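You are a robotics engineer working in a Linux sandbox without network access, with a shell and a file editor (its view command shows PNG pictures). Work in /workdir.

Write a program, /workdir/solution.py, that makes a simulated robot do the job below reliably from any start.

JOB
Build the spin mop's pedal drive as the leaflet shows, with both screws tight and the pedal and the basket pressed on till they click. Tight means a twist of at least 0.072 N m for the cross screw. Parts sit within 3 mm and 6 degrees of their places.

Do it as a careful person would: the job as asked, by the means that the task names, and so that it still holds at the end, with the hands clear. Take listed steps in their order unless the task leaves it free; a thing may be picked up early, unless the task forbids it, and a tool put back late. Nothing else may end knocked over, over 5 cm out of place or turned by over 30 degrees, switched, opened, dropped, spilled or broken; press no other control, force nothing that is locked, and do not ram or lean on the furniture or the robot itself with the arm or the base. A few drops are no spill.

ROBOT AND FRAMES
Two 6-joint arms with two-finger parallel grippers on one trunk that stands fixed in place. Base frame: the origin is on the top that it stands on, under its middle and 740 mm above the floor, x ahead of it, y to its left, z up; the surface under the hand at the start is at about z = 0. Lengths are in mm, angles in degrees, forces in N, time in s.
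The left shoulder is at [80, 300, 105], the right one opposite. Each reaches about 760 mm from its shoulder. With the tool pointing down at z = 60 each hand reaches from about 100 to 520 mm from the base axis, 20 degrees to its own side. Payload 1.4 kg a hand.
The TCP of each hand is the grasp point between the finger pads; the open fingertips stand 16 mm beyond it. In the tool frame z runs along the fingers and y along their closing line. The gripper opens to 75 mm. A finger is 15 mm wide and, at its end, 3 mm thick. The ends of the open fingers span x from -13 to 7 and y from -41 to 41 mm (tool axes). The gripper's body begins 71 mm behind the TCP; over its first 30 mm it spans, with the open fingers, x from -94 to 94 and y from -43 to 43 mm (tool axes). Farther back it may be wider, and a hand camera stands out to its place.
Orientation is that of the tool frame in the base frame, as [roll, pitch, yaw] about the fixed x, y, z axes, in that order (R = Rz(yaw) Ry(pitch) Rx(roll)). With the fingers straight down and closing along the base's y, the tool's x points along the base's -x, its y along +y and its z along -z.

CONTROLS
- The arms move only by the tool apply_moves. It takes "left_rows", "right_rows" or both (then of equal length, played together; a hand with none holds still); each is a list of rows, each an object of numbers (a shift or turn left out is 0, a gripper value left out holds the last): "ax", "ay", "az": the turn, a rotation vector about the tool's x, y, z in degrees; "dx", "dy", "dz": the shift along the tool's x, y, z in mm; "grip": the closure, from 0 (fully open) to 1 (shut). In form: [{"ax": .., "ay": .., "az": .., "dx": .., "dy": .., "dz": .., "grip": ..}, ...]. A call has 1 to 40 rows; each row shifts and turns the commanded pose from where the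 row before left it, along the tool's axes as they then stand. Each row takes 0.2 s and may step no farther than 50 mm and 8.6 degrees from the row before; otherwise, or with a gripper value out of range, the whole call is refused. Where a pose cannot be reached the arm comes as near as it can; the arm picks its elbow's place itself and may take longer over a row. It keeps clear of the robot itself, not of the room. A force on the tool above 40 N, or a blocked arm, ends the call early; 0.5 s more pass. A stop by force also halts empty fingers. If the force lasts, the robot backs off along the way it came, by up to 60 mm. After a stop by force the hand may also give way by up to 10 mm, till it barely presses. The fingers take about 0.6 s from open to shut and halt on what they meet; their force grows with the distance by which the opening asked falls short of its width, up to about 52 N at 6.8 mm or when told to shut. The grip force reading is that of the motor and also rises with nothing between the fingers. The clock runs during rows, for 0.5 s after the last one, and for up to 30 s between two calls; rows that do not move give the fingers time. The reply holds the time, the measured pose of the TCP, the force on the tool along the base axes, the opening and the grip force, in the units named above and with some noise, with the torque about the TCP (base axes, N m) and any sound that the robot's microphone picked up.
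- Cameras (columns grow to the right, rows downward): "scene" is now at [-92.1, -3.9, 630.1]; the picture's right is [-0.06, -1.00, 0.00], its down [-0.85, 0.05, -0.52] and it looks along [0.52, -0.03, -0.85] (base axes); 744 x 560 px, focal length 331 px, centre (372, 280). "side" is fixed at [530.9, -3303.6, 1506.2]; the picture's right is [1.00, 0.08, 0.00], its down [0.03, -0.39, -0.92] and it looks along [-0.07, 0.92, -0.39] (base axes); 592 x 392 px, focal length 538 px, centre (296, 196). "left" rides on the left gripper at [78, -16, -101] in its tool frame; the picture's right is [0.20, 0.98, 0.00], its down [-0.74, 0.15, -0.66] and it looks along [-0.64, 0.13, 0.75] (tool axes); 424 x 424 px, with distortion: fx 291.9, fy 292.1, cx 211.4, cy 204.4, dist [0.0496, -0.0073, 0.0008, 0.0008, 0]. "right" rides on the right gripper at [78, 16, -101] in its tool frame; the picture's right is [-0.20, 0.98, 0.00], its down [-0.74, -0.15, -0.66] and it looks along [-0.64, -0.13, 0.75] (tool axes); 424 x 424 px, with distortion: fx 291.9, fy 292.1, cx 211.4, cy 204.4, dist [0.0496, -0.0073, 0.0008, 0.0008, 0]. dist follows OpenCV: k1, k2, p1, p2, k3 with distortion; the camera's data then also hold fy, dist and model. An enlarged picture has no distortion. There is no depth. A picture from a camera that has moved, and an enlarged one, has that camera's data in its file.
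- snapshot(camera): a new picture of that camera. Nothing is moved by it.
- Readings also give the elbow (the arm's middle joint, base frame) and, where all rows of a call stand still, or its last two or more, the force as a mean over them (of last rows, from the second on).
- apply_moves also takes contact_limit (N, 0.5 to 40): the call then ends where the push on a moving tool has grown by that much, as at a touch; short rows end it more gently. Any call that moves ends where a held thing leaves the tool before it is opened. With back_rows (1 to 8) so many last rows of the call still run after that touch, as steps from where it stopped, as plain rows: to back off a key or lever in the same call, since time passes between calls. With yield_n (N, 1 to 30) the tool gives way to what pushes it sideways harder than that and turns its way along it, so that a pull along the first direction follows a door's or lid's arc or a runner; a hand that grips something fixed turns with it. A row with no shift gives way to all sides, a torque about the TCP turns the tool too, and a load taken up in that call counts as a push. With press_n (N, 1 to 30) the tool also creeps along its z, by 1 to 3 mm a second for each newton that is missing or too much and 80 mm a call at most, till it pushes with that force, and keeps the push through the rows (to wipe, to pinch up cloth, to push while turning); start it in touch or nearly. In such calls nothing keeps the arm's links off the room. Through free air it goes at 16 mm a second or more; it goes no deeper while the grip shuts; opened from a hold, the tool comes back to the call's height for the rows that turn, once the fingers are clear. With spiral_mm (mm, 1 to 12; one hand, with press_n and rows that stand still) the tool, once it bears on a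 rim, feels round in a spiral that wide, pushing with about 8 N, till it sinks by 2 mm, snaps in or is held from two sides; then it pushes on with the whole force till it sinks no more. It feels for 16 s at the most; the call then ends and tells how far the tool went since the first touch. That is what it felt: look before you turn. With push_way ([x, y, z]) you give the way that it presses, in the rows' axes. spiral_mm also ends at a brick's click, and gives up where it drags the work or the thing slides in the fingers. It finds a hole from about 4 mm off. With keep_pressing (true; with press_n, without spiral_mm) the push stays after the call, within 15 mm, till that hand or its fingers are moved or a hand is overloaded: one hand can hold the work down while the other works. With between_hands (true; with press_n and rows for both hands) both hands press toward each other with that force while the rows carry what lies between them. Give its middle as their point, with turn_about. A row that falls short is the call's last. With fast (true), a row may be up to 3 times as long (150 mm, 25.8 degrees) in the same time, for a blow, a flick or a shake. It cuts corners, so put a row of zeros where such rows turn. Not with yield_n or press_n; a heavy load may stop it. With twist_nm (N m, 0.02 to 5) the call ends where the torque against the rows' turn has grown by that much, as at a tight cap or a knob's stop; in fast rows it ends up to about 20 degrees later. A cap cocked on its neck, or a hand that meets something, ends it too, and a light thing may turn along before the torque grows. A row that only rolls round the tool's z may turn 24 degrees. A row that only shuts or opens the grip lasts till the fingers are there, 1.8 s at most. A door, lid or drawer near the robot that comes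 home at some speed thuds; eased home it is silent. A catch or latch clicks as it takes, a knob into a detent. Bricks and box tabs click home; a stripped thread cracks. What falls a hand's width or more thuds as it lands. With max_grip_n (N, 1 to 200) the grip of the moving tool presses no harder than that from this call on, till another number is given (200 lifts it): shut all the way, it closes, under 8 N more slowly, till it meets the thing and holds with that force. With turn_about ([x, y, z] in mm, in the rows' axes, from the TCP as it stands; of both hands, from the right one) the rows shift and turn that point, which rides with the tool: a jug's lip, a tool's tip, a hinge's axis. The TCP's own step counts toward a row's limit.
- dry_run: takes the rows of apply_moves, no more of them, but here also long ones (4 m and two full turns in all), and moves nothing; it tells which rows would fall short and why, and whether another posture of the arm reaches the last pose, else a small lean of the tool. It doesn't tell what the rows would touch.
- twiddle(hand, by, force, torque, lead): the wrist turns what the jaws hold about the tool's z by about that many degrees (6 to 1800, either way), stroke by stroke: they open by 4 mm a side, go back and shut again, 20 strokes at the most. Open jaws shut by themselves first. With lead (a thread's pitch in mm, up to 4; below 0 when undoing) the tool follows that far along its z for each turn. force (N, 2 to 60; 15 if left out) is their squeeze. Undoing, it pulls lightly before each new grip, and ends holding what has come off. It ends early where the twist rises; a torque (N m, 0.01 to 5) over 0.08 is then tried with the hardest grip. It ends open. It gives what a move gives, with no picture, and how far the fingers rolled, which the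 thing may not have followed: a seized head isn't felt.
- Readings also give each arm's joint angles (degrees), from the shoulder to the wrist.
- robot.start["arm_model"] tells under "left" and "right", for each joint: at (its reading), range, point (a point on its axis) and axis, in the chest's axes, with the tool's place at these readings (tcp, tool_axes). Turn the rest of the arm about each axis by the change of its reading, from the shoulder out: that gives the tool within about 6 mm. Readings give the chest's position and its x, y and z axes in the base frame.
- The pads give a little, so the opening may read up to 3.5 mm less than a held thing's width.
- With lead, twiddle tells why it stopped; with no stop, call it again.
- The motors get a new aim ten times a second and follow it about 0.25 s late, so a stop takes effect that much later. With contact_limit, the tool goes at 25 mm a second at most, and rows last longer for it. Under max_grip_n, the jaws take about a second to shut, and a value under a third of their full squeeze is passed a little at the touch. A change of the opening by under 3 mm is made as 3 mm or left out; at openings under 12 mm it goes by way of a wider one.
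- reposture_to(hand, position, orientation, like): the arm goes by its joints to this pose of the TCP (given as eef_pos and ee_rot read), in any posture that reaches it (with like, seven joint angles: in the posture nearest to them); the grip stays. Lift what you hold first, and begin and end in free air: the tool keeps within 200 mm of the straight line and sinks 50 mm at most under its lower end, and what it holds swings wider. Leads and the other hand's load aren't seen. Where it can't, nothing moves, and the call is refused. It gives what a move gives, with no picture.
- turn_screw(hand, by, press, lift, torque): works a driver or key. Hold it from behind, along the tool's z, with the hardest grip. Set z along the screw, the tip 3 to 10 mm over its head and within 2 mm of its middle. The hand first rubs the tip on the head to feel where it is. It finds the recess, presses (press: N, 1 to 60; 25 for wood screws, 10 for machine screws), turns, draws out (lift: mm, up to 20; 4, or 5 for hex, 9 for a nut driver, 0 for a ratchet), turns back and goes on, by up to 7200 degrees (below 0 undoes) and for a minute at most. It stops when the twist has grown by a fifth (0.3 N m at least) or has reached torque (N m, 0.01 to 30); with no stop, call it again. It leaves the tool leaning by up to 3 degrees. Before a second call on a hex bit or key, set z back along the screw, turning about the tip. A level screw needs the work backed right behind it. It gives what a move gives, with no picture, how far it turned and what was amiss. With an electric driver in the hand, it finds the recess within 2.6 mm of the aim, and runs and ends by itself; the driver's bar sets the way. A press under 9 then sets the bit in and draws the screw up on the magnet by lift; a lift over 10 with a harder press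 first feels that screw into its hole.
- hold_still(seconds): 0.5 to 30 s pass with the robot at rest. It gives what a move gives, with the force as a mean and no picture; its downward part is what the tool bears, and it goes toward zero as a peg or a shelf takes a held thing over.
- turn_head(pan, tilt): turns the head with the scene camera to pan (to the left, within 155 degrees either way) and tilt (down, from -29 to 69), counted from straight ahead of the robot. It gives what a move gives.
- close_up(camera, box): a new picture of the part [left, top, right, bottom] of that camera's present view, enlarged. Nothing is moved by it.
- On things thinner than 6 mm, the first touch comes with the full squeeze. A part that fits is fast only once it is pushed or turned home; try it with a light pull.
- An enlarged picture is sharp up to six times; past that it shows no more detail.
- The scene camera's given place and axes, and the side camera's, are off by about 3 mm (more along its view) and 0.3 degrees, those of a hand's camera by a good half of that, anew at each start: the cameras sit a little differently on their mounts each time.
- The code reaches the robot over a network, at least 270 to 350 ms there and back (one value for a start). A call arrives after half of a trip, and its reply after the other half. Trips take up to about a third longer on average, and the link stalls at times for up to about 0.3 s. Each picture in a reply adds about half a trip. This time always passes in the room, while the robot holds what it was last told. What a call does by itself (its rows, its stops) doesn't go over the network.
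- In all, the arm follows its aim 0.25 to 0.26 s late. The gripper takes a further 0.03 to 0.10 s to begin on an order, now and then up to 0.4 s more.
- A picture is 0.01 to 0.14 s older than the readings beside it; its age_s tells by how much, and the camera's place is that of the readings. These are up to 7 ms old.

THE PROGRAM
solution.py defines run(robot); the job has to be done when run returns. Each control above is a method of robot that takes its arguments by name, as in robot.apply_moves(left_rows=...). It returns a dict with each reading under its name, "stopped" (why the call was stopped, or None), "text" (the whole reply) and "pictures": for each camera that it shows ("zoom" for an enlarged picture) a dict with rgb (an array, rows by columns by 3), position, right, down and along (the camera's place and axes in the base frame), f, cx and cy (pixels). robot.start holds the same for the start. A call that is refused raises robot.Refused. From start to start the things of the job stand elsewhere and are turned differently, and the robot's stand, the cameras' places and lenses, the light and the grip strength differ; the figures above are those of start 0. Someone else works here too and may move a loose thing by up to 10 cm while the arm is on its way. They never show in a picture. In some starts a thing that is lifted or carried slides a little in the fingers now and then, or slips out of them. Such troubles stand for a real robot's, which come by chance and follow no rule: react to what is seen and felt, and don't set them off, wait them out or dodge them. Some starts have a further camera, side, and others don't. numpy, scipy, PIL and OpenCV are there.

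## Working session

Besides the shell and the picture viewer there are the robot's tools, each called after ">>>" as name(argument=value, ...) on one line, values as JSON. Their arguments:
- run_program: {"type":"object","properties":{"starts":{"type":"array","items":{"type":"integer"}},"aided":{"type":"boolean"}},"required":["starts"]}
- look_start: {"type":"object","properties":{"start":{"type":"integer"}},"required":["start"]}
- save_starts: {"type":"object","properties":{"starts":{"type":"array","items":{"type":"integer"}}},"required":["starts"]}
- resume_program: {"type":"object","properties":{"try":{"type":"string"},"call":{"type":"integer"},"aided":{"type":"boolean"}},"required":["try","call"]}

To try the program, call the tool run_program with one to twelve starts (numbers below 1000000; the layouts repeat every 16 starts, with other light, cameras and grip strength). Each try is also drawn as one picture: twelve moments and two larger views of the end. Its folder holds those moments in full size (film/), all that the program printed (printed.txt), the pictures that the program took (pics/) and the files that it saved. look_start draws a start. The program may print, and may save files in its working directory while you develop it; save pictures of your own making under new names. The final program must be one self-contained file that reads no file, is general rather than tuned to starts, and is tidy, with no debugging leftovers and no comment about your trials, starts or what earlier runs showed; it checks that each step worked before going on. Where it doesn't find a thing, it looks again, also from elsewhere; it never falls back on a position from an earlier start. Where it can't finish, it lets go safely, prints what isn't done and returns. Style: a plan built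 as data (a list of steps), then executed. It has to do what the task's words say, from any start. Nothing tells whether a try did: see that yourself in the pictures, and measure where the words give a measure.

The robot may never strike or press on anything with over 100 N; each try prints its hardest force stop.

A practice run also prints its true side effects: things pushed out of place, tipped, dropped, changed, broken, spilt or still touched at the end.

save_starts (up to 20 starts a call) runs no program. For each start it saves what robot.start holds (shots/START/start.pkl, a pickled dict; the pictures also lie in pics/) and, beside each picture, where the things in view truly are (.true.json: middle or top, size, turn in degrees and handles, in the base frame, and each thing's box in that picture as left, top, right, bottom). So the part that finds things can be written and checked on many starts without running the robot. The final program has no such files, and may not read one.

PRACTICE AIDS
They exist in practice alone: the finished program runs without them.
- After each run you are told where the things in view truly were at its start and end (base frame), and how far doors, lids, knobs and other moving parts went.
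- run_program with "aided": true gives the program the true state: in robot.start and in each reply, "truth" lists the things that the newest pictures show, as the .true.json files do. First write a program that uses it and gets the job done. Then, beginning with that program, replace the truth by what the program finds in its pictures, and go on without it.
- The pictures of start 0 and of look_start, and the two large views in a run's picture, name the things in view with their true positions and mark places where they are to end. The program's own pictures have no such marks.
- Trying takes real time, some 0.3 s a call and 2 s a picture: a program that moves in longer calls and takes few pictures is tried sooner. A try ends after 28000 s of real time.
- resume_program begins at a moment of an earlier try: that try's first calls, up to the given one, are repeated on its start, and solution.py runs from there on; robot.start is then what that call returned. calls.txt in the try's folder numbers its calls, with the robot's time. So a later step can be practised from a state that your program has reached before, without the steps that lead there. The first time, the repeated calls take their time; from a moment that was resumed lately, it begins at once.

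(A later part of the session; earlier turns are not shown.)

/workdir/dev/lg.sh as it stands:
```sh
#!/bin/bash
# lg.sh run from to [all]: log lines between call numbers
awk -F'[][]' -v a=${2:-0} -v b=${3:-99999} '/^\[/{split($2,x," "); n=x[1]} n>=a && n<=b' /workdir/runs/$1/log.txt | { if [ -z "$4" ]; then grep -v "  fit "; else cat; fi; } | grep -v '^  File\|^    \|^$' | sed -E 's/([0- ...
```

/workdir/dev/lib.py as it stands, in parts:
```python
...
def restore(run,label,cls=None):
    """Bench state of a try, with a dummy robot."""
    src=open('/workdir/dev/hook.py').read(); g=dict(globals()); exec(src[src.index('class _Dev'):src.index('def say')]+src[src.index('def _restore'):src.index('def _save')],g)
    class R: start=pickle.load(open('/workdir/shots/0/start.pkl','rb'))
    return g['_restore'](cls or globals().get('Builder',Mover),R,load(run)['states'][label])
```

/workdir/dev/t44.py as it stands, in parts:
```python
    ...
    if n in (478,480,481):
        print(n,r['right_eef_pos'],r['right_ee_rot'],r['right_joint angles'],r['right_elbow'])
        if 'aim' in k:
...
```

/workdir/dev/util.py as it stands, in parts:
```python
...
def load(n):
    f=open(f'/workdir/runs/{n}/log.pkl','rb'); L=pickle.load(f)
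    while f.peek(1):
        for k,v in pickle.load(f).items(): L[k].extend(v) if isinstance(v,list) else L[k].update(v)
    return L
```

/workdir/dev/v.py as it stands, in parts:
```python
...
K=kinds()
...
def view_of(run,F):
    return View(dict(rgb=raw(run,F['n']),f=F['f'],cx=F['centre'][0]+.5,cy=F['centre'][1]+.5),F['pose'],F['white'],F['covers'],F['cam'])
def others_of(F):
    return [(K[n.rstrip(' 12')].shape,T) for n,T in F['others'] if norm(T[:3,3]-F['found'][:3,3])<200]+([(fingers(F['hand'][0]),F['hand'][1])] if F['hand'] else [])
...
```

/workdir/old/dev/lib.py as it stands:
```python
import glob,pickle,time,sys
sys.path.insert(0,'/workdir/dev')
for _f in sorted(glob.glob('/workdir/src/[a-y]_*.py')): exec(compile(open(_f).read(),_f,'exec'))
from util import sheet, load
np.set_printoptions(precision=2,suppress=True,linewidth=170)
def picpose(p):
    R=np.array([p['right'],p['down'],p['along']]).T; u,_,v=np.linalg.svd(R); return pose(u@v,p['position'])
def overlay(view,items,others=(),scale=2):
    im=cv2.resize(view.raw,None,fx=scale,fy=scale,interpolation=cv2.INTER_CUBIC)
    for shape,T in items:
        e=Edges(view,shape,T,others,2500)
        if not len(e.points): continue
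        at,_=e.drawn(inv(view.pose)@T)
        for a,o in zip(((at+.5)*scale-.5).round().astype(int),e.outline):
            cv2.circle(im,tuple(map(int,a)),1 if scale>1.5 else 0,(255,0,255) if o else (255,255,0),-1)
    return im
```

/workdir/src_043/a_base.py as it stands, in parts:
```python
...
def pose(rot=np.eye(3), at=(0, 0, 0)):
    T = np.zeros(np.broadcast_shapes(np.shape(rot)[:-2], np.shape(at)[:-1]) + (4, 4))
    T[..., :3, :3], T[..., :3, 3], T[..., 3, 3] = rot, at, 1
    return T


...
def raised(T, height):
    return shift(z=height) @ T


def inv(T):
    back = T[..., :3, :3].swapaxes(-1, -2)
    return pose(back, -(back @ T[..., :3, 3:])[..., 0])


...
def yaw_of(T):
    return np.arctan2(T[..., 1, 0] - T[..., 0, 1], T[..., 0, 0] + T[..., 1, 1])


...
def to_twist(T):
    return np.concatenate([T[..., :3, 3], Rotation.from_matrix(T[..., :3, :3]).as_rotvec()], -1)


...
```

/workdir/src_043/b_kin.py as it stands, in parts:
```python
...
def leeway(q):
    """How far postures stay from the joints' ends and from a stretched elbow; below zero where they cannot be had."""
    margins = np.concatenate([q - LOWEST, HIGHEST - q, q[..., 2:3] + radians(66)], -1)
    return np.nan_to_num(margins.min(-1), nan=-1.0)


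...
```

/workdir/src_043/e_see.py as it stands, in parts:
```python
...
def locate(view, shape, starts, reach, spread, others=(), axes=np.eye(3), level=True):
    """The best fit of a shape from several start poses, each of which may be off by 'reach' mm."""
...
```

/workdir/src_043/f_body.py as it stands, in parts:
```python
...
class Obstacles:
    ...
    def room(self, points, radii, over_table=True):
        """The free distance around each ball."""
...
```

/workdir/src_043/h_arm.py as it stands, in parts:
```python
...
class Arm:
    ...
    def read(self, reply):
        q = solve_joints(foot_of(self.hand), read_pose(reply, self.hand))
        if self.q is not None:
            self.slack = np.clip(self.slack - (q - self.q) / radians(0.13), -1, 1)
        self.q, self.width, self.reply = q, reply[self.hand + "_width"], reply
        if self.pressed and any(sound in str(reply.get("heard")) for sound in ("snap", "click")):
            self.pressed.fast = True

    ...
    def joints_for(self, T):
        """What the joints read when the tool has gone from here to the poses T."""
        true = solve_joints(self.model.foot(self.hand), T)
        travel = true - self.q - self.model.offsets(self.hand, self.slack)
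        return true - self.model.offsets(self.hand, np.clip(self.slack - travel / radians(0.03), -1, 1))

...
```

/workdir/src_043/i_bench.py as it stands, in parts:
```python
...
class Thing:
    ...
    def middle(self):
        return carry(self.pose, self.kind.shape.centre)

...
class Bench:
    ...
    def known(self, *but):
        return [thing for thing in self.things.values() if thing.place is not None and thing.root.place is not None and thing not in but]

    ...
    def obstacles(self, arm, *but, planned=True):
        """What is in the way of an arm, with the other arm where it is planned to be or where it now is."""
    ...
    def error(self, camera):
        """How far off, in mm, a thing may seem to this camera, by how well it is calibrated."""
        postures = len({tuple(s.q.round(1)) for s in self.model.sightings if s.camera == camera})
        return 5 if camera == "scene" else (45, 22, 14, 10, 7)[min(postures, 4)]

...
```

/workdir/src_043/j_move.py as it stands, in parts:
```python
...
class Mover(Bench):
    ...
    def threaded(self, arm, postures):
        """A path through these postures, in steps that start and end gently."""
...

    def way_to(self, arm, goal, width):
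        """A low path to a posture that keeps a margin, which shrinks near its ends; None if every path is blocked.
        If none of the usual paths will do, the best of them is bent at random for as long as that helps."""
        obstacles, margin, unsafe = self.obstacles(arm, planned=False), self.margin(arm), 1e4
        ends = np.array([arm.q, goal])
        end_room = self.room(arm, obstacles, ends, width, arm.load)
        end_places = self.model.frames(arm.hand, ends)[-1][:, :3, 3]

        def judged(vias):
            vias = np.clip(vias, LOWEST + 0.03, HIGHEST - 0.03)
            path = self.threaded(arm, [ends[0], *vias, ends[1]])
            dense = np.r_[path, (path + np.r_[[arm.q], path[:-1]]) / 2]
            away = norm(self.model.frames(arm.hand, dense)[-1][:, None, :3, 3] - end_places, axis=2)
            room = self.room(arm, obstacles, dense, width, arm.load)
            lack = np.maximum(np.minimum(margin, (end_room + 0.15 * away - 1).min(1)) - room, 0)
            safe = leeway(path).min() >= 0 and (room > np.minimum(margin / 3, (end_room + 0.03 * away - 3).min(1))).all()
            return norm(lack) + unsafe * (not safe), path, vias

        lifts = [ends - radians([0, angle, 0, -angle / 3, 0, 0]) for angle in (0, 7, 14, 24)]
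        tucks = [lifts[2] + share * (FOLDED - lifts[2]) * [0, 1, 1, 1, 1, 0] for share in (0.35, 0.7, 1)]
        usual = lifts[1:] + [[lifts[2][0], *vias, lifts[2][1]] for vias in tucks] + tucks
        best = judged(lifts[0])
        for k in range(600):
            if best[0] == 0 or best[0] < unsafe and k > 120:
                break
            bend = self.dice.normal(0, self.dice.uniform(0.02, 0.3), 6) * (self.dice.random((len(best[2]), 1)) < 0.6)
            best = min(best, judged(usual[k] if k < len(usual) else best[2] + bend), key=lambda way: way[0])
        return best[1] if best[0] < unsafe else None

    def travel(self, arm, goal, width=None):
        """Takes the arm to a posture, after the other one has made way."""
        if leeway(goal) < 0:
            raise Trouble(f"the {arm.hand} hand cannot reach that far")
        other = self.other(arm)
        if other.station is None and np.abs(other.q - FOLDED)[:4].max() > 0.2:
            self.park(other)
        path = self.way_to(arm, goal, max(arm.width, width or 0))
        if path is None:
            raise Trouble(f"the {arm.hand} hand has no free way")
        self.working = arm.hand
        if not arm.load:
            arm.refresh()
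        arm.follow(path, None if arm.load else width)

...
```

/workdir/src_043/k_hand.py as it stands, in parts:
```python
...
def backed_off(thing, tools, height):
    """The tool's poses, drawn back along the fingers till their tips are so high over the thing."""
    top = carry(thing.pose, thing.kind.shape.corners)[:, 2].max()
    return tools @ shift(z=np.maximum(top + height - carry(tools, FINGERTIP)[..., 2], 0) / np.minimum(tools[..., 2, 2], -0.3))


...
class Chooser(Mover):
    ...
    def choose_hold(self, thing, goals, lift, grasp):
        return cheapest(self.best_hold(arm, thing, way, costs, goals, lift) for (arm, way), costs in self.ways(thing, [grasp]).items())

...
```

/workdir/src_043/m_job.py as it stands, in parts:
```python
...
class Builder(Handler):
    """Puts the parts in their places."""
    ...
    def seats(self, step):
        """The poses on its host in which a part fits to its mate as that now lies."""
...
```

View /workdir/pics/a.png

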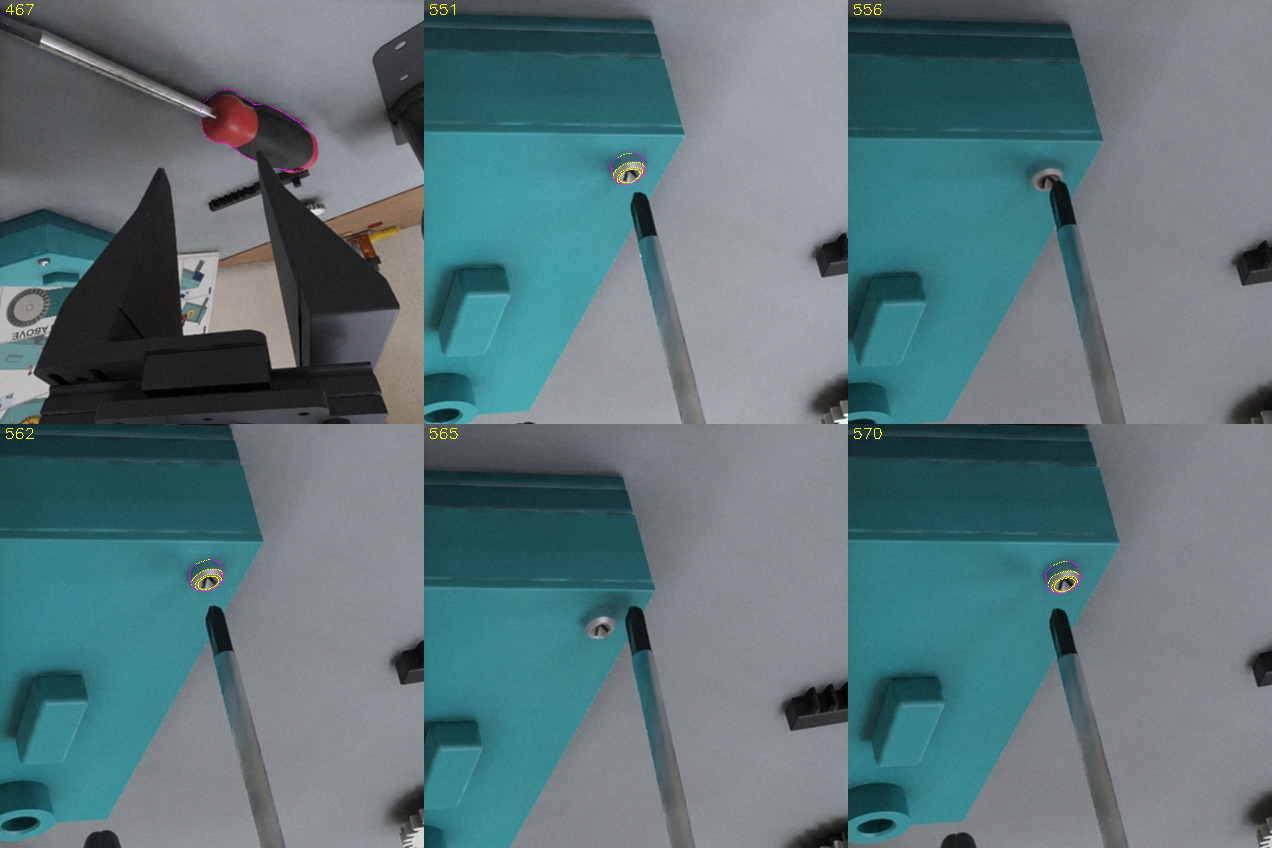

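```bash
cd /workdir; dev/lg.sh 043_start1 80 135 | grep -v "settled\|creep" | cut -c1-200 | head -30; echo; dev/lg.sh 043_start5 0 1000 | grep -A22 "STATE 14" | cut -c1-200; echo; dev/lg.sh 043_start3 0 1000 | grep -A16 "STATE 7" | cut -c1-330; echo;  dev/lg.sh 043_start9 0 1000 | grep -A32 "STATE 1 " | cut -c1-200
```

```text
[94 163s] === STATE 0 housing wall 5.6
[94 163s] sites 484 stay 89.29 best [71.26 72.78 72.94] [345.2 225.45] -120.00 [np.float64(2.0), np.float64(3.1), np.float64(1.2), np.float64(2.1), np.float64(1.1), np.float64(4.3), np.float64(5.6), n
[109 200s] pick short -1.98 miss [0.34 0.18 1.9 ]
[110 201s] closed 4.9
[125 225s] === STATE 6 cover wall 7.3
[125 225s] cover direct 4.32 relay inf
[125 225s] TROUBLE the left hand has no free way
[128 233s] cover direct 5.98 relay inf
[131 239s] TROUBLE the left hand has no free way
[134 247s] cover direct 7.27 relay inf
[134 247s] TROUBLE the left hand has no free way
[135 250s] GAVE UP 3 attempts have failed

[248 408s] === STATE 14 pedal wall 13.4
[250 408s] pedal direct 4.37 relay inf
[260 430s] settled after 1
[264 436s] pick short -0.58 miss [ 0.29 0.02 -0.5 ]
[265 437s] closed 31.0
[267 439s] TROUBLE the right hand has no free way
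[270 447s] TROUBLE the right arm cannot be folded up
[278 464s] pedal direct 2.85 relay inf
[282 473s] pedal right tilt 38.53 q [ 44. -2. 33. -59. -24. -36.]
[284 476s] settled after 0
[284 476s] lined up 9 [ 1. 0.7 15.3 0.5 -0.6 0.3]
[287 481s] sunk 4.0 [-1.1 -0.7 4.5 -0.7 0.7 0.1] [-1.4 -1.2 0.3]
[287 481s] Traceback (most recent call last):
_pickle.PicklingError: Can't pickle <class '<run_path>.Thing'>: import of module '<run_path>' failed
[287 481s] cpu 43.65 rss 255

[157 250s] === STATE 7 screw 1 wall 8.5
[157 250s] screw 1 direct 9.94 relay 17.54
[161 267s] reply apply_moves {'right hand out of reach, approached as far as the arm can': "row 2 (row 2: the arm would meet the robot's body; short by 5.0 mm and 2.0 degrees)"}
[161 267s] TROUBLE the right arm was stopped: out of reach
[164 273s] screw 1 direct 12.88 relay 17.57
[168 280s] reply apply_moves {'right hand out of reach, approached as far as the arm can': "row 4 (row 4: the arm would meet the robot's body; short by 7.0 mm and 2.0 degrees)"}
[168 280s] TROUBLE the right arm was stopped: out of reach
[171 285s] screw 1 direct 15.96 relay 18.02
[173 288s] reply apply_moves {'right hand out of reach, approached as far as the arm can': "row 2 (row 2: the arm would meet the robot's body; short by 6.0 mm and 1.0 degrees)"}
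[173 288s] TROUBLE the right arm was stopped: out of reach
[176 293s] GAVE UP 3 attempts have failed
[177 301s] === STATE end wall 9.7
[177 301s] cpu 38.85 rss 248

[120 194s] === STATE 1 bar wall 7.0
[120 194s] bar direct 6.69 relay inf
[128 213s] settled after 2
[135 222s] pick short -0.39 miss [-0.38 -0.31 0.45]
[136 224s] closed 16.0
[138 226s] TROUBLE the left hand cannot reach that far
[141 232s] bar direct inf relay 8.97
[153 250s] bar direct 3.83 relay inf
[164 274s] settled after 5
[169 281s] pick short -0.81 miss [-0.63 0.42 0.33]
[170 282s] closed 16.0
[175 288s] bar right tilt 8.88 q [ 38. 14. 12. -32. 8. 20.]
[179 296s] settled after 2
[179 296s] lined up 7.5 [ 0.5 1.1 12.6 0.8 -0.8 -0.1]
[181 299s] sunk 2.0 [-0.9 -1.4 2.4 -0.8 -0.2 0.1] [-1.4 -1.1 -0.4]
[189 308s] seated? [ 0. -4.9 3.3 -1.6 -2.4 -0.3]
[193 315s] seated? [ 1.1 -2.4 0.2 1. -4.4 0.3]
[198 327s] seated? [ 0.4 -6. 6.6 -3.2 1.8 0.2]
[198 327s] TROUBLE the bar is not seen in its place
[203 334s] seated? [ 0.5 -6.4 8.8 -3.9 2.1 0.2]
[207 342s] seated? [-0.6 -2.4 0.6 -0.2 -0.6 -0.1]
[207 342s] === STATE 4 spindle wall 11.0
[207 342s] spindle direct 1.64 relay inf
[213 354s] settled after 1
[217 360s] pick short 0.28 miss [ 0.11 0.01 -0.4 ]
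[218 361s] closed 11.5
[223 367s] spindle right tilt 15.79 q [ 28. 27. -15. -27. 1. 1.]
[226 373s] settled after 1
[226 373s] lined up 22 [ 0.5 -0.5 26.6 -0.1 -0.5 0.1]
[230 378s] sunk 16.0 [-1.2 0.8 15.9 0.7 0.6 0.1] [-1. 0. 1.3]
[239 392s] sunk -3 [-1.7 0.6 -0.9 0.5 1. -0. ] [-2.8 -1.8 4.6]
[245 398s] seated? [-0.2 -0. 0.3 -0.2 -0.1 0.3]
[245 398s] === STATE 6 cover wall 12.7
```

```bash
cd /workdir/dev; cat ../src/b_kin.py; cat > t54.py <<'E'
from lib import *
b=restore('043_start1','6 cover',Worker)
for h,a in b.arms.items(): print(h,degrees(a.q),a.pose[:3,3],a.width,b.error(h),b.room(a,b.obstacles(a,planned=False),a.q,a.width))
for t in b.known(): print(t.name,t.middle.round(), round(degrees(yaw_of(t.pose))))
step=[s for s in b.plan if s.part=='cover'][0]; thing=b.things['cover']
hold=b.choose_hold(thing,b.things['housing'].pose@b.seats(step),step.lift,thing.kind.grasps[0]); arm=hold.arm
print(hold.cost,arm.hand,(thing.pose@hold.tool).round(2))
g=arm.joints_for(backed_off(thing,thing.pose@hold.tool,30)); print(degrees(g),b.room(arm,b.obstacles(arm,planned=False),g,25))
p=b.threaded(arm,[arm.q,g]); print(b.room(arm,b.obstacles(arm,planned=False),p,25).round())
print(b.way_to(arm,g,25) is None)
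E
python t54.py; python - <<'E'
from PIL import Image
a=Image.open('/workdir/runs/043_start1/film/'+sorted(__import__('os').listdir('/workdir/runs/043_start1/film'))[-2]); print(a.size); a.save('/workdir/pics/a.png')
E
```

```text
# ---------------------------------------------------------------- the arms' kinematics
# Joints: base yaw, shoulder, elbow, wrist pitch, wrist swing, roll. All zero: upper arm up, forearm level, tool down.

SIDES = {"left": 1, "right": -1}
DOWN = np.diag([-1.0, 1.0, -1.0])
UPPER_ARM, FOREARM, WRIST_DROP = 264.0, np.array([245.0, 0.0, 60.0]), 74.0
WRIST_TO_TCP = np.array([-44.0, 0.0, -166.3])
LINKS = np.array([[0, 0, 105], [20, 0, 0], [0, 0, UPPER_ARM], FOREARM, [0, 0, -WRIST_DROP], [0, 0, 0]])
AXES = (2, 1, 1, 1, 0, 2)
LOWEST, HIGHEST = radians([-148, -88, -88, -178, -88, -118]), radians([148, 118, 85, -2, 88, 118])


def foot_of(hand):
    return shift(60, 300 * SIDES[hand])


def chain(foot, q):
    """The frames of the six joints and of the tool, for one posture or an array of them."""
    frames = [foot]
    for j in range(6):
        frames.append(frames[-1] @ pose(turn(AXES[j], q[..., j]), LINKS[j]))
    return frames[1:] + [frames[-1] @ pose(DOWN, WRIST_TO_TCP)]


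def solve_joints(foot, tool):
    """The elbow-up posture for tool poses; not a number where they are too far away."""
    local = inv(foot) @ tool
    R = local[..., :3, :3] @ DOWN
    wrist = local[..., :3, 3] - R @ WRIST_TO_TCP - LINKS[0]
    yaw = np.arctan2(wrist[..., 1], wrist[..., 0])
    M = turn(2, -yaw) @ R
    pitch = np.arctan2(M[..., 0, 2], M[..., 2, 2])
    out = np.hypot(wrist[..., 0], wrist[..., 1]) - LINKS[1, 0] + WRIST_DROP * sin(pitch)
    up = wrist[..., 2] + WRIST_DROP * cos(pitch)
    span = np.hypot(out, up)
    with np.errstate(invalid="ignore"):
        shoulder = np.arctan2(out, up) - np.arccos((UPPER_ARM ** 2 + span ** 2 - FOREARM @ FOREARM) / (2 * UPPER_ARM * span))
    elbow = wrap(np.arctan2(out - UPPER_ARM * sin(shoulder), up - UPPER_ARM * cos(shoulder))
                 - np.arctan2(FOREARM[0], FOREARM[2]) - shoulder)
    return np.stack([yaw, shoulder, elbow, pitch - shoulder - elbow, -np.arcsin(M[..., 1, 2].clip(-1, 1)),
                     np.arctan2(M[..., 1, 0], M[..., 1, 1])], -1)


def leeway(q):
    """How far postures stay from the joints' ends and from a stretched elbow; below zero where they cannot be had."""
    margins = np.concatenate([q - LOWEST, HIGHEST - q, q[..., 2:3] + radians(66)], -1)
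    return np.nan_to_num(margins.min(-1), nan=-1.0)


def read_pose(reply, hand):
    return pose(Rotation.from_euler("xyz", reply[hand + "_ee_rot"], degrees=True).as_matrix(), reply[hand + "_eef_pos"])


def picture_pose(picture):
    u, _, v = np.linalg.svd(np.array([picture["right"], picture["down"], picture["along"]], float).T)
    return pose(u @ v, picture["position"])


left [-19.7    7.12  17.18 -25.62  -6.5  -67.2 ] [340.98 214.44  76.34] 9.7 7 25.874158754019902
right [  0.53 -35.09  24.64 -24.45  -0.19  -0.27] [ 266.31 -306.43  201.04] 30.4 7 27.023056030273438
leaflet [603. 400. 132.] -93
housing [322. 241.  18.] -119
cover [444. 598.  18.] -74
basket [ 458. -119.   31.] 43
white gear [284. 552.  20.] -1
yellow gear [324.  60.  14.] -86
spindle [76.  1. 32.] 80
bar [210. 392.   9.] -122
pedal [534.  50.  13.] 56
screwdriver [193. 217.  11.] 82
block [249. -34.   6.] 88
rest [384. 434.   4.] 64
spring [384. 434.  12.] 64
screw 1 [208. -94.   4.] -10
screw 2 [465. 106.   4.] 109
4.324877264412862 left [[ -0.27   0.96  -0.08 446.11]
 [  0.92   0.28   0.26 597.77]
 [  0.28   0.    -0.96  42.78]
 [  0.     0.     0.     1.  ]]
[ 25.79  49.54 -42.15  -6.59  15.86 -97.14] 5.4381866455078125
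[27. 30. 31. 34. 33. 28. 23. 16. 10.  2.  0.  4.  5.]
True
(640, 400)
```

View /workdir/pics/a.png

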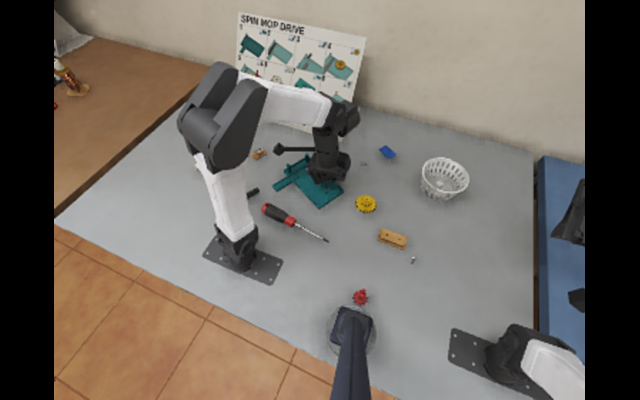

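```bash
cd /workdir/dev; cat >> t54.py <<'E'
import inspect,textwrap
src=open('../src/j_move.py').read(); src=textwrap.dedent(src[src.index('    def way_to'):src.index('    def travel')]).replace('return best[1] if best[0] < unsafe else None','return best')
exec(src)
for _ in range(3):
    c,p,v=way_to(b,arm,g,25); print(c,degrees(leeway(p)).round(),b.room(arm,b.obstacles(arm,planned=False),p,25).round(),degrees(v).round(),sep='\n')
L=load('043_start5')
for n,name,k,r in L['calls']:
    if 265<=n<=272 and 'q' in k: print(n,degrees(k['q']),degrees(leeway(k['q'])))
L=load('043_start3')
for n,name,k,r in L['calls']:
    if 158<=n<=173 and 'q' in k: print(n,degrees(k['q']),k['tool'][:3,3],r['right_eef_pos'],r['right_ee_rot'])
E
python t54.py | tail -n +25
```

```text
10005.907030915943
[24. 25. 26. 27. 28. 29. 31. 32. 29. 26. 23. 19. 18. 17. 15. 14. 13. 12. 11. 10.  9.  8.  7.  6.  7.  9. 12. 14. 17. 15.  8.  5.]
[31. 41. 46. 46. 45. 44. 43. 41. 38. 35. 32. 28. 29. 30. 32. 33. 34. 35. 36. 37. 38. 38. 31. 24. 21. 34. 29. 31. 20.  6.  0.  5.]
[[ -39.  -28.    5.  -40.   -5.  -99.]
 [  34.  -15.   63.  -86.  -11. -113.]]
10005.616775223392
[24. 25. 27. 30. 32. 35. 38. 36. 33. 30. 27. 23. 19. 15. 14. 13. 13. 12. 11. 11. 10.  9.  9.  8.  8.  7.  7. 10. 13. 16. 16.  9.  5.]
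[28. 33. 42. 46. 46. 45. 45. 44. 43. 41. 38. 35. 31. 27. 30. 32. 34. 36. 38. 39. 41. 42. 43. 44. 44. 37. 27. 22. 27. 21.  7.  0.  5.]
[[ -70.  -29.   26.  -66.   59. -103.]
 [  28.   -4.   50.  -80.    4. -112.]]
10005.785620463274
[24. 25. 27. 29. 32. 34. 37. 39. 41. 43. 45. 48. 48. 48. 48. 47. 45. 45. 44. 43. 42. 41. 40. 39. 38. 37. 36. 35. 34. 33. 32. 31. 29. 28. 27. 26. 25. 24. 23. 22. 22. 22. 21. 17.  9.  5.]
[30. 40. 45. 45. 46. 46. 46. 46. 45. 45. 45. 44. 44. 43. 42. 42. 41. 41. 41. 41. 42. 42. 42. 42. 43. 43. 43. 43. 43. 44. 44. 44. 44. 44. 44. 45. 45. 38. 18. 17. 32. 30. 20.  6.  0.  5.]
[[-78. -15. -23. -62.  -0. -71.]
 [ 24.  -5.  58. -88.  26. -96.]]
265 [ 10.06  51.27 -29.38 -58.44  -8.56 -11.09] 36.62389034607866
266 [ 10.06  51.26 -33.61 -53.37  -8.55 -11.13] 32.385779947321986
270 [ 10.05  51.93 -42.6  -44.44  -8.5  -11.05] 23.397679050239446
158 [  0.01 -35.23  24.68 -24.95   0.2   -0.01] [261.06 299.17 199.37] [261.7, -299.4, 203.7] [-179.9, 35.9, -179.9]
161 [132.84 -10.48  47.15 -18.65 -17.48  41.85] [  36.19 -166.29   57.43] [46.5, -170.8, 63.7] [-179.6, -24.9, -2.6]
164 [132.72 -13.73  39.89  -8.47 -17.53  42.06] [  35.82 -165.32   97.97] [46.5, -170.1, 104.1] [-179.4, -24.7, -2.6]
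166 [132.23  -9.3   48.18 -19.28 -20.02  41.22] [  44.55 -164.37   55.65] [54.7, -168.9, 62.0] [-178.6, -27.7, -3.4]
168 [129.95 -12.31  52.45 -25.18 -19.95  44.09] [  49.89 -160.24   41.09] [59.8, -166.6, 46.6] [-176.4, -24.5, -4.1]
171 [129.71 -16.57  45.78 -14.6  -19.97  44.51] [  50.59 -160.2    80.73] [60.8, -166.7, 86.1] [-176.3, -24.3, -4.0]
173 [131.02 -13.29  47.37 -16.86 -19.06  42.5 ] [  47.44 -164.59   66.74] [57.0, -171.0, 72.4] [-178.1, -25.4, -4.0]
```

```bash
cd /workdir; dev/lg.sh 043_start9 186 207 all | cut -c1-130; cd dev; python v.py 043_start9 189 193 198 203 207 r203; sed -n '/^class Edges/,$p' ../src/e_see.py
```

```text
[188 308s] fit right housing 0.99/0.94 sh0.80 d [-0.1 0.6 0. ] r [-0.2 0.1 0.1]
[189 308s] fit right bar 0.89/0.78 sh0.81 d [-2.8 -4. 3.6] r [-2.8 -1.4 -0.3]
[189 308s] seated? [ 0. -4.9 3.3 -1.6 -2.4 -0.3]
[192 315s] fit right housing 1.00/0.96 sh0.82 d [-0.2 -0.7 -0.2] r [-0.4 0.2 0. ]
[193 315s] fit right bar 0.83/0.85 sh0.91 d [-1. -2.4 0.2] r [-1.4 -4.5 0.3]
[193 315s] seated? [ 1.1 -2.4 0.2 1. -4.4 0.3]
[197 327s] fit right housing 1.00/0.99 sh0.64 d [ 0.2 -0.4 0.1] r [-0.2 0.2 -0.1]
[198 327s] fit right bar 0.94/0.84 sh1.00 d [-2.3 -5.3 7.2] r [-1.9 3.6 0.2]
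[198 327s] seated? [ 0.4 -6. 6.6 -3.2 1.8 0.2]
[198 327s] TROUBLE the bar is not seen in its place
[202 334s] fit right housing 0.98/0.97 sh0.67 d [-0.5 0.3 -0.1] r [-0.2 0.1 0. ]
[203 334s] fit right bar 0.94/0.87 sh1.00 d [-2.2 -5.4 8.9] r [-2.3 3.9 0.2]
[203 334s] seated? [ 0.5 -6.4 8.8 -3.9 2.1 0.2]
[206 342s] fit right housing 0.90/0.93 sh0.84 d [-0. 0.8 0. ] r [-0.1 -0.2 -0. ]
[207 342s] fit right bar 0.90/0.89 sh0.67 d [-1.9 -1.7 0.6] r [-0.5 -0.5 -0.1]
[207 342s] seated? [-0.6 -2.4 0.6 -0.2 -0.6 -0.1]
[207 342s] === STATE 4 spindle wall 11.0
[207 342s] spindle direct 1.64 relay inf
class Edges:
    """The edge points of a shape at the pose T that a view shows, given other things that may hide them."""

    def __init__(self, view, shape, T, others=(), most=500):
        self.view, self.shape = view, shape
        points, tangents, n1, n2, kind = shape.marks
        eye = carry(inv(T), view.pose[:3, 3])
        ways = unit(eye - points)
        f1, f2 = (n1 * ways).sum(1), (n2 * ways).sum(1)
        contour = np.where(kind == WIRE, True, (f1 * f2 < 0) & (kind != OPENING))
        use = contour | np.where(kind == OPENING, f2 > 0.2, (f1 > 0) & (f2 > 0) & (kind == SHARP))
        use &= np.abs((tangents * ways).sum(1)) < 0.97
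        pick = np.flatnonzero(use)
        pick = pick[np.linspace(0, len(pick) - 1, min(len(pick), 3 * most)).astype(int)]
        points, tangents, n1, n2, kind, ways, contour = (x[pick] for x in (points, tangents, n1, n2, kind, ways, contour))
        outward = unit(np.cross(tangents, ways))
        outward *= np.sign(np.where(kind == WIRE, n1[:, 2], (outward * (n1 + n2)).sum(1)) + 1e-9)[:, None]
        points = points + outward * np.abs(n1[:, 2:]) * (kind == WIRE)[:, None]
        lifted = points + 0.12 * outward * contour[:, None] + 0.3 * ways
        shown = ~shape.hides(lifted, ways)
        whole = shown.sum()
        shown &= view.shows(view.project(carry(T, points)))
        for other, place in others:
            into = inv(place) @ T
            shown[shown] = ~other.hides(carry(into, lifted[shown]), ways[shown] @ into[:3, :3].T)
        self.share = shown.sum() / max(whole, 1)
        keep = np.flatnonzero(shown)
        keep = keep[np.linspace(0, len(keep) - 1, min(len(keep), most)).astype(int)]
        self.index = pick[keep]
        self.points, self.tangents, self.outward = points[keep], tangents[keep], outward[keep]
        gap = 0.2 + 2.5 * norm(eye - shape.centre) / view.f
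        self.outline = contour[keep] & ~shape.hides(self.points + gap * self.outward + 60 * ways[keep], -ways[keep])

    def drawn(self, local):
        """Pixels and outward normals of the points, with the shape at this pose in the camera's frame."""
        at = self.view.pixel(carry(local, self.points))
        along = self.view.pixel(carry(local, self.points + 0.1 * self.tangents)) - at
        normal = unit(along[:, ::-1] * [1, -1])
        out = self.view.pixel(carry(local, self.points + 0.1 * self.outward)) - at
        return at, normal * np.sign((normal * out).sum(1) + 1e-12)[:, None]

    def search(self, local, reach):
        """Looks along each point's normal for the picture's edge: its pixel, the normal and a weight."""
        at, normal = self.drawn(local)
        steps = np.arange(-np.ceil(reach) - 4, np.ceil(reach) + 4.1, 0.5)
        line = at[:, None] + normal[:, None] * steps[:, None]
        side = (normal[:, ::-1] * [1, -1])[:, None]
        colours = sum(sample(self.view.rgb, line + k * side) for k in (-1, 0, 1)) / 3
        slope = norm(gaussian_filter1d(colours, 1.6, axis=1, order=1), axis=2) * 2
        score = slope / (slope + 0.12)
        if self.shape.colour:
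            own = sample(self.view.tinted(self.shape.colour), line)
            inner, outer = np.roll(own, 5, 1), np.roll(own, -5, 1)
            change = np.clip(inner - outer, 0, 1)
            score *= np.where(self.outline[:, None], 0.15 + 0.85 * change, 0.1 + 0.4 * np.maximum(inner, outer))
        peak = (slope >= np.roll(slope, 1, 1)) & (slope > np.roll(slope, -1, 1)) & (np.abs(steps) <= reach)
        best = np.argmax(score * peak * np.exp(-0.5 * (steps / (0.7 * reach)) ** 2), axis=1).clip(1, len(steps) - 2)
        rows = np.arange(len(at))
        left, mid, right = slope[rows, best - 1], slope[rows, best], slope[rows, best + 1]
        offset = steps[best] + 0.25 * np.clip((right - left) / np.maximum(2 * mid - left - right, 1e-6), -2, 2)
        found = at + normal * offset[:, None]
        clear = peak[rows, best] & (mid > max(0.012, 2.2 * min(self.view.grain, 0.015))) & self.view.shows(found, 2)
        return found, normal, score[rows, best] * clear

    def terms(self, local, found, normal, weight, spread):
        """Normal equations for a twist of the shape in its own frame, and the points' misses in pixels."""
        p = carry(local, self.points)
        miss = ((found - self.view.pixel(p)) * normal).sum(1)
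        pull = np.c_[normal, -(normal * p[:, :2]).sum(1) / p[:, 2]] * (self.view.f / p[:, 2:]) @ local[:3, :3]
        J = np.c_[pull, np.cross(self.points, pull)]
        w = weight * np.clip(1 - (miss / spread) ** 2, 0, 1) ** 2
        return (J.T * w) @ J, J.T @ (w * miss), miss


@dataclass
class Fit:
    """A shape fitted to a picture: its pose, the share of its outline and of all its edges that the picture
    bears out, the share of them that is in sight, and the information on the pose."""
    view: View
    pose: np.ndarray
    outline: float = 0.0
    edges: float = 0.0
    share: float = 0.0
    information: np.ndarray = field(default_factory=lambda: np.zeros((6, 6)))

    def __post_init__(self):
        self.local = inv(self.view.pose) @ self.pose
        self.merit = (self.outline + self.edges) / 2

    def covariance(self, shape):
        """The doubt of the pose, with that which flaws of the shape add, most of all to its distance."""
        depth = (inv(self.local)[:3, 3] - shape.centre) * shape.flaw / shape.radius
        flaws = np.diag(np.r_[[0.1] * 3, [shape.flaw / shape.radius] * 3] ** 2) + np.pad(np.outer(depth, depth), (0, 3))
        return np.linalg.inv(self.information + np.diag(doubt(100, 60) ** -2)) + flaws


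def stiffness_of(shape, T, spread, axes):
    """The information on a twist of the shape at T, given the doubt of its middle along and about the axes."""
    into = adjoint(pose(axes.T @ T[:3, :3]) @ pose(at=-shape.centre))
    return into.T @ np.diag(1 / spread ** 2) @ into


def fit(view, shape, start, spread, reach, others=(), axes=np.eye(3)):
    """Refines a pose on the edges. 'spread' is the start's doubt along and about the axes;
    'reach' is how far, in mm, the edges are sought at first."""
    stiffness, T = stiffness_of(shape, start, spread, axes), start
    for stage, share in enumerate((1, 0.7, 0.45, 0.25, 0.12, 0, 0)):
        if stage in (0, 2, 5):
            edges = Edges(view, shape, T, others)
            if len(edges.points) < 12:
                return Fit(view, start)
        local = inv(view.pose) @ T
        pixels = max(2.5, min(45, share * reach * view.f / max(carry(local, shape.centre)[2], 50)))
        found, normal, weight = edges.search(local, pixels)
        trust = min(1, 150 / len(weight)) / (0.15 * pixels) ** 2
        for narrow in (1.6, 1.0, 0.7):
            H, push, miss = edges.terms(inv(view.pose) @ T, found, normal, weight * trust, narrow * pixels)
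            T = T @ from_twist(np.linalg.solve(H + stiffness, push - stiffness @ to_twist(inv(start) @ T)))
    borne = (np.abs(miss) < 1.3) & (weight > 0.03)
    outline = (borne & (weight > 0.05))[edges.outline].mean() if edges.outline.sum() > 12 else borne.mean()
    return Fit(view, T, outline, borne.mean(), edges.share, H)


def sweep(view, shape, T, reach, others=(), level=True):
    """Slides the shape's edges over the picture by up to 'reach' mm. Gives the best score and the pose there,
    at the same height or, if not 'level', at the same distance."""
    edges = Edges(view, shape, T, others, 250)
    if len(edges.points) < 12:
        return 0.0, T
    local = inv(view.pose) @ T
    middle = carry(local, shape.centre)
    scale = 2 ** (np.round(2 * np.log2(min(1, max(middle[2], 50) / (view.f * shape.grain * 0.8)))) / 2)
    at, normal = edges.drawn(local)
    at = ((at + 0.5) * scale - 0.5).round().astype(int)
    low, span = at.min(0), int(reach * view.f / max(middle[2], 50) * scale) + 1
    template = np.zeros((*(at.max(0) - low + 1)[::-1], 4), np.float32)
    nx, ny = normal.T
    np.add.at(template, tuple((at - low).T[::-1]), np.c_[nx * nx - ny * ny, 2 * nx * ny, normal * edges.outline[:, None]])
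    window = cv2.warpAffine(view.features(shape.colour, scale), np.float32([[1, 0, span - low[0]], [0, 1, span - low[1]]]),
                            (template.shape[1] + 2 * span, template.shape[0] + 2 * span), flags=cv2.INTER_NEAREST)
    _, score, _, best = cv2.minMaxLoc(cv2.matchTemplate(window, template, cv2.TM_CCORR) / len(at))
    pixel, centre = view.pixel(middle) + (np.array(best) - span) / scale, carry(T, shape.centre)
    there = view.on_level(pixel, centre[2]) if level else view.pose[:3, 3] + view.rays(pixel) * middle[2]
    return score, pose(at=there - centre) @ T


def locate(view, shape, starts, reach, spread, others=(), axes=np.eye(3), level=True):
    """The best fit of a shape from several start poses, each of which may be off by 'reach' mm."""
    swept = sorted((sweep(view, shape, T, reach, others, level) for T in starts), key=lambda s: -s[0])
    if reach > 15:
        near = carry(swept[0][1], shape.centre)
        swept = [sweep(view, shape, pose(at=near - carry(T, shape.centre)) @ T, 0.3 * shape.radius + 3, others, level) for T in starts]
        swept.sort(key=lambda s: -s[0])
    fits = [fit(view, shape, T, spread, 1.5 * shape.grain + 0.03 * shape.radius, others, axes) for T in [starts[0]] + [T for _, T in swept[:3]]]
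    return max(fits, key=lambda f: f.merit * min(1, 0.5 + f.share / 0.3) + 0.02 * (f is fits[0]))
```

View /workdir/pics/a.png

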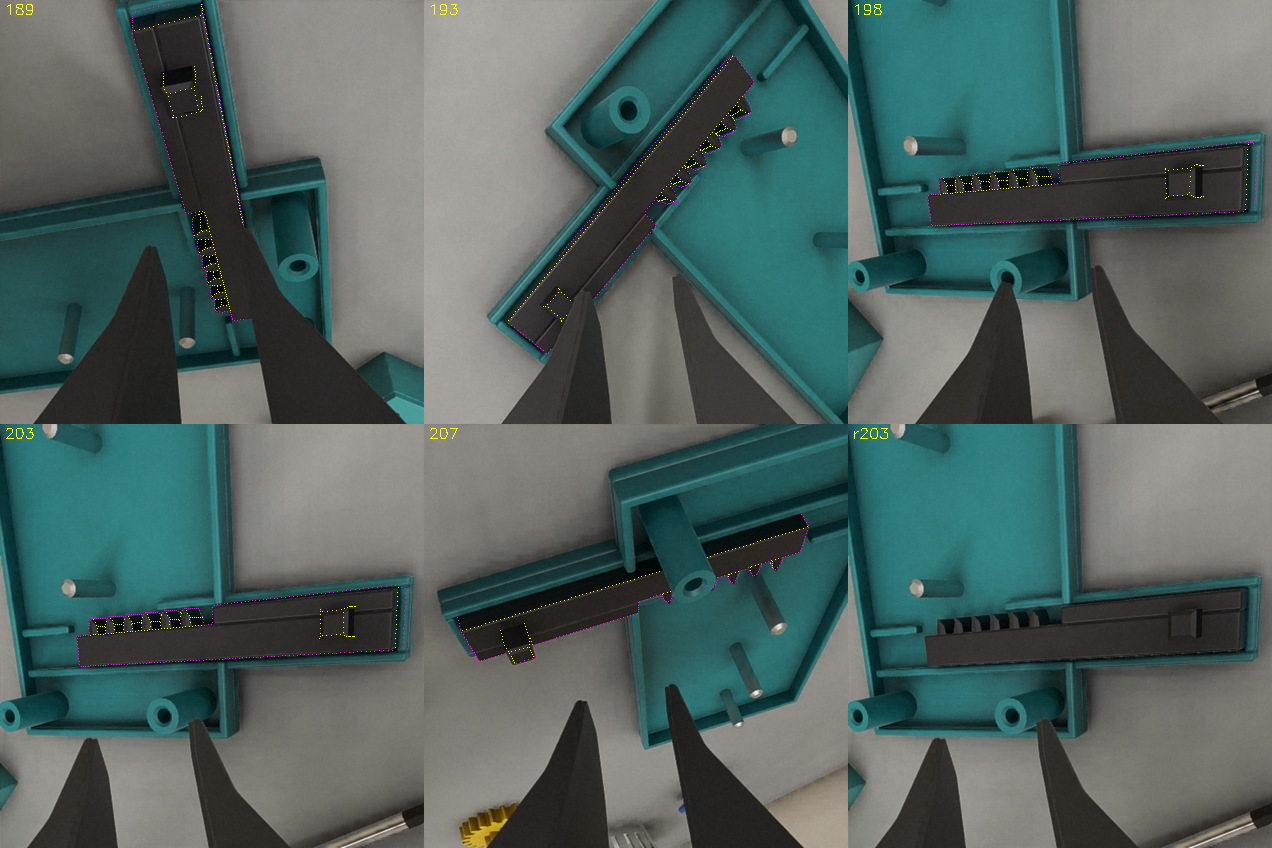

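```bash
cd /workdir/dev; cat > t55.py <<'E'
from v import *
for run in sys.argv[1:]:
    L=load(run)
    for F in L['fits']:
        if np.allclose(F['spread'],Builder.LOOSE) and F['name']!='spring':
            v=view_of(run,F); S=K[F['name'].rstrip(' 12')].shape; o=others_of(F); T=F['starts'][0]
            ms=[locate(v,S,[raised(T,dz)],3,Builder.SEATED,o,F['axes']) for dz in (0,-4,-8)]
            off=to_twist(inv(T)@F['found'])
            print(run[4:],F['n'],F['name'][:6],'loose %.2f'%((F['merit'][0]+F['merit'][1])/2),off[:3].round(0),' | '.join('%.2f %s'%(m.merit,to_twist(inv(T)@m.pose)[:3].round(0)) for m in ms))
    load.cache_clear()
E
python t55.py 043_start5 043_start6 043_start9 043_start10 043_start11 043_start14 042_start19 042_start22 042_start24 | sed 's/  */ /g' | head -60
```

```text
start5 147 bar loose 0.79 [-0. -6. 4.] 0.91 [ 0. -3. 0.] | 0.84 [ 1. 2. -3.] | 0.45 [ 2. 1. -8.]
start5 151 bar loose 0.95 [-0. -2. 1.] 0.93 [-0. -2. 0.] | 0.80 [ 3. -2. -3.] | 0.68 [ 7. -0. -8.]
start5 204 spindl loose 0.90 [0. 0. 0.] 0.89 [0. 0. 0.] | 0.78 [ 1. -2. -3.] | 0.47 [ 3. -7. -8.]
start6 160 bar loose 0.79 [ 0. -2. 2.] 0.79 [-0. -3. 0.] | 0.67 [-1. -4. -4.] | 0.33 [-0. 2. -8.]
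start6 201 spindl loose 0.86 [-0. -0. 0.] 0.85 [-0. -0. 0.] | 0.76 [ 2. -1. -2.] | 0.39 [ 7. -2. -8.]
start9 189 bar loose 0.84 [ 0. -5. 4.] 0.92 [ 0. -3. 1.] | 0.87 [ 1. 2. -4.] | 0.47 [ 1. 6. -8.]
start9 193 bar loose 0.84 [ 1. -2. 0.] 0.68 [ 0. -2. 0.] | 0.78 [ 1. -0. -3.] | 0.69 [ 2. 2. -8.]
start9 198 bar loose 0.89 [ 0. -6. 7.] 0.64 [ 1. -2. 0.] | 0.57 [ 1. 0. -4.] | 0.39 [ 0. 3. -8.]
start9 203 bar loose 0.90 [ 0. -6. 9.] 0.69 [ 1. -2. 0.] | 0.55 [ 1. 0. -4.] | 0.45 [ 0. -1. -8.]
start9 207 bar loose 0.89 [-1. -2. 1.] 0.89 [-0. -2. 0.] | 0.63 [ 5. 0. -3.] | 0.29 [ 1. -3. -8.]
start9 245 spindl loose 0.90 [-0. 0. 0.] 0.90 [-0. -0. 0.] | 0.80 [ 1. -1. -3.] | 0.44 [ 4. -4. -8.]
start10 163 bar loose 0.78 [ 0. -6. 5.] 0.71 [ 0. -3. 0.] | 0.61 [-1. 1. -4.] | 0.30 [-0. 6. -8.]
start10 167 bar loose 0.89 [-1. -3. 1.] 0.89 [-1. -3. 1.] | 0.67 [ 3. -2. -3.] | 0.51 [ 7. -0. -8.]
start10 235 spindl loose 0.90 [ 0. -0. -0.] 0.90 [ 0. -0. -0.] | 0.82 [ 1. -3. -2.] | 0.54 [ 0. -1. -8.]
start11 267 spindl loose 0.91 [0. 1. 0.] 0.91 [0. 1. 0.] | 0.84 [-0. -1. -3.] | 0.49 [-0. 0. -8.]
start11 340 white loose 0.93 [-1. 0. 0.] 0.93 [-1. 0. 0.] | 0.56 [ 1. -0. -3.] | 0.33 [ 5. -1. -8.]
start14 222 screw loose 0.50 [ 2. -1. -0.] 0.50 [-8. -0. -1.] | 0.49 [11. -1. -3.] | 0.53 [-8. -3. -8.]
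start14 226 screw loose 0.94 [ 2. -1. -1.] 0.55 [-3. 1. -0.] | 0.57 [-1. -1. -3.] | 0.57 [ 1. -5. -8.]
start19 166 bar loose 0.84 [1. 1. 4.] 0.78 [ 1. -2. 0.] | 0.75 [ 0. -5. -3.] | 0.44 [-0. 1. -8.]
start19 170 bar loose 0.79 [ 1. -2. 1.] 0.78 [ 1. -3. 0.] | 0.80 [-2. -6. -3.] | 0.63 [-7. -6. -8.]
start19 251 yellow loose 0.89 [-0. -0. -0.] 0.87 [-0. -0. -0.] | 0.79 [ 1. 1. -2.] | 0.31 [ 4. 5. -8.]
start19 292 spindl loose 0.84 [-0. 1. 1.] 0.86 [-0. 1. 0.] | 0.73 [-0. -2. -3.] | 0.46 [-0. 0. -8.]
start19 369 white loose 0.86 [0. 0. 0.] 0.85 [ 0. -0. 0.] | 0.28 [-2. -6. -4.] | 0.13 [-2. -6. -8.]
start19 476 screw loose 0.80 [-0. -1. 1.] 0.83 [ 1. -1. 0.] | 0.37 [ 0. -0. -4.] | 0.39 [ 1. -4. -8.]
start22 223 bar loose 0.91 [-0. -4. 2.] 0.89 [-0. -3. 0.] | 0.81 [ 1. 0. -4.] | 0.45 [ 1. 0. -8.]
start24 107 bar loose 0.77 [ 1. -6. 7.] 0.82 [ 0. -2. 0.] | 0.70 [ 0. 1. -3.] | 0.35 [ 0. 7. -8.]
start24 111 bar loose 0.80 [-0. -1. 3.] 0.75 [-0. -2. 0.] | 0.74 [ 1. -1. -4.] | 0.68 [ 1. -1. -8.]
start24 192 yellow loose 0.92 [ 0. -0. -0.] 0.92 [ 0. -0. -0.] | 0.89 [-0. -1. -1.] | 0.28 [-0. -0. -8.]
start24 245 spindl loose 0.90 [-1. 0. 0.] 0.89 [-0. 0. 0.] | 0.84 [ 1. 0. -3.] | 0.55 [ 5. 1. -8.]
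start24 292 white loose 0.92 [-0. 0. -0.] 0.92 [-0. 0. -0.] | 0.54 [ 1. 4. -3.] | 0.22 [ 1. 7. -8.]
start24 396 screw loose 0.84 [-1. 1. -0.] 0.81 [-0. 1. -0.] | 0.46 [-5. 2. -4.] | 0.65 [-1. 1. -8.]
start24 432 screw loose 0.86 [ 2. 1. -0.] 0.86 [-0. 1. -0.] | 0.38 [-7. -1. -4.] | 0.83 [-6. 0. -8.]
```

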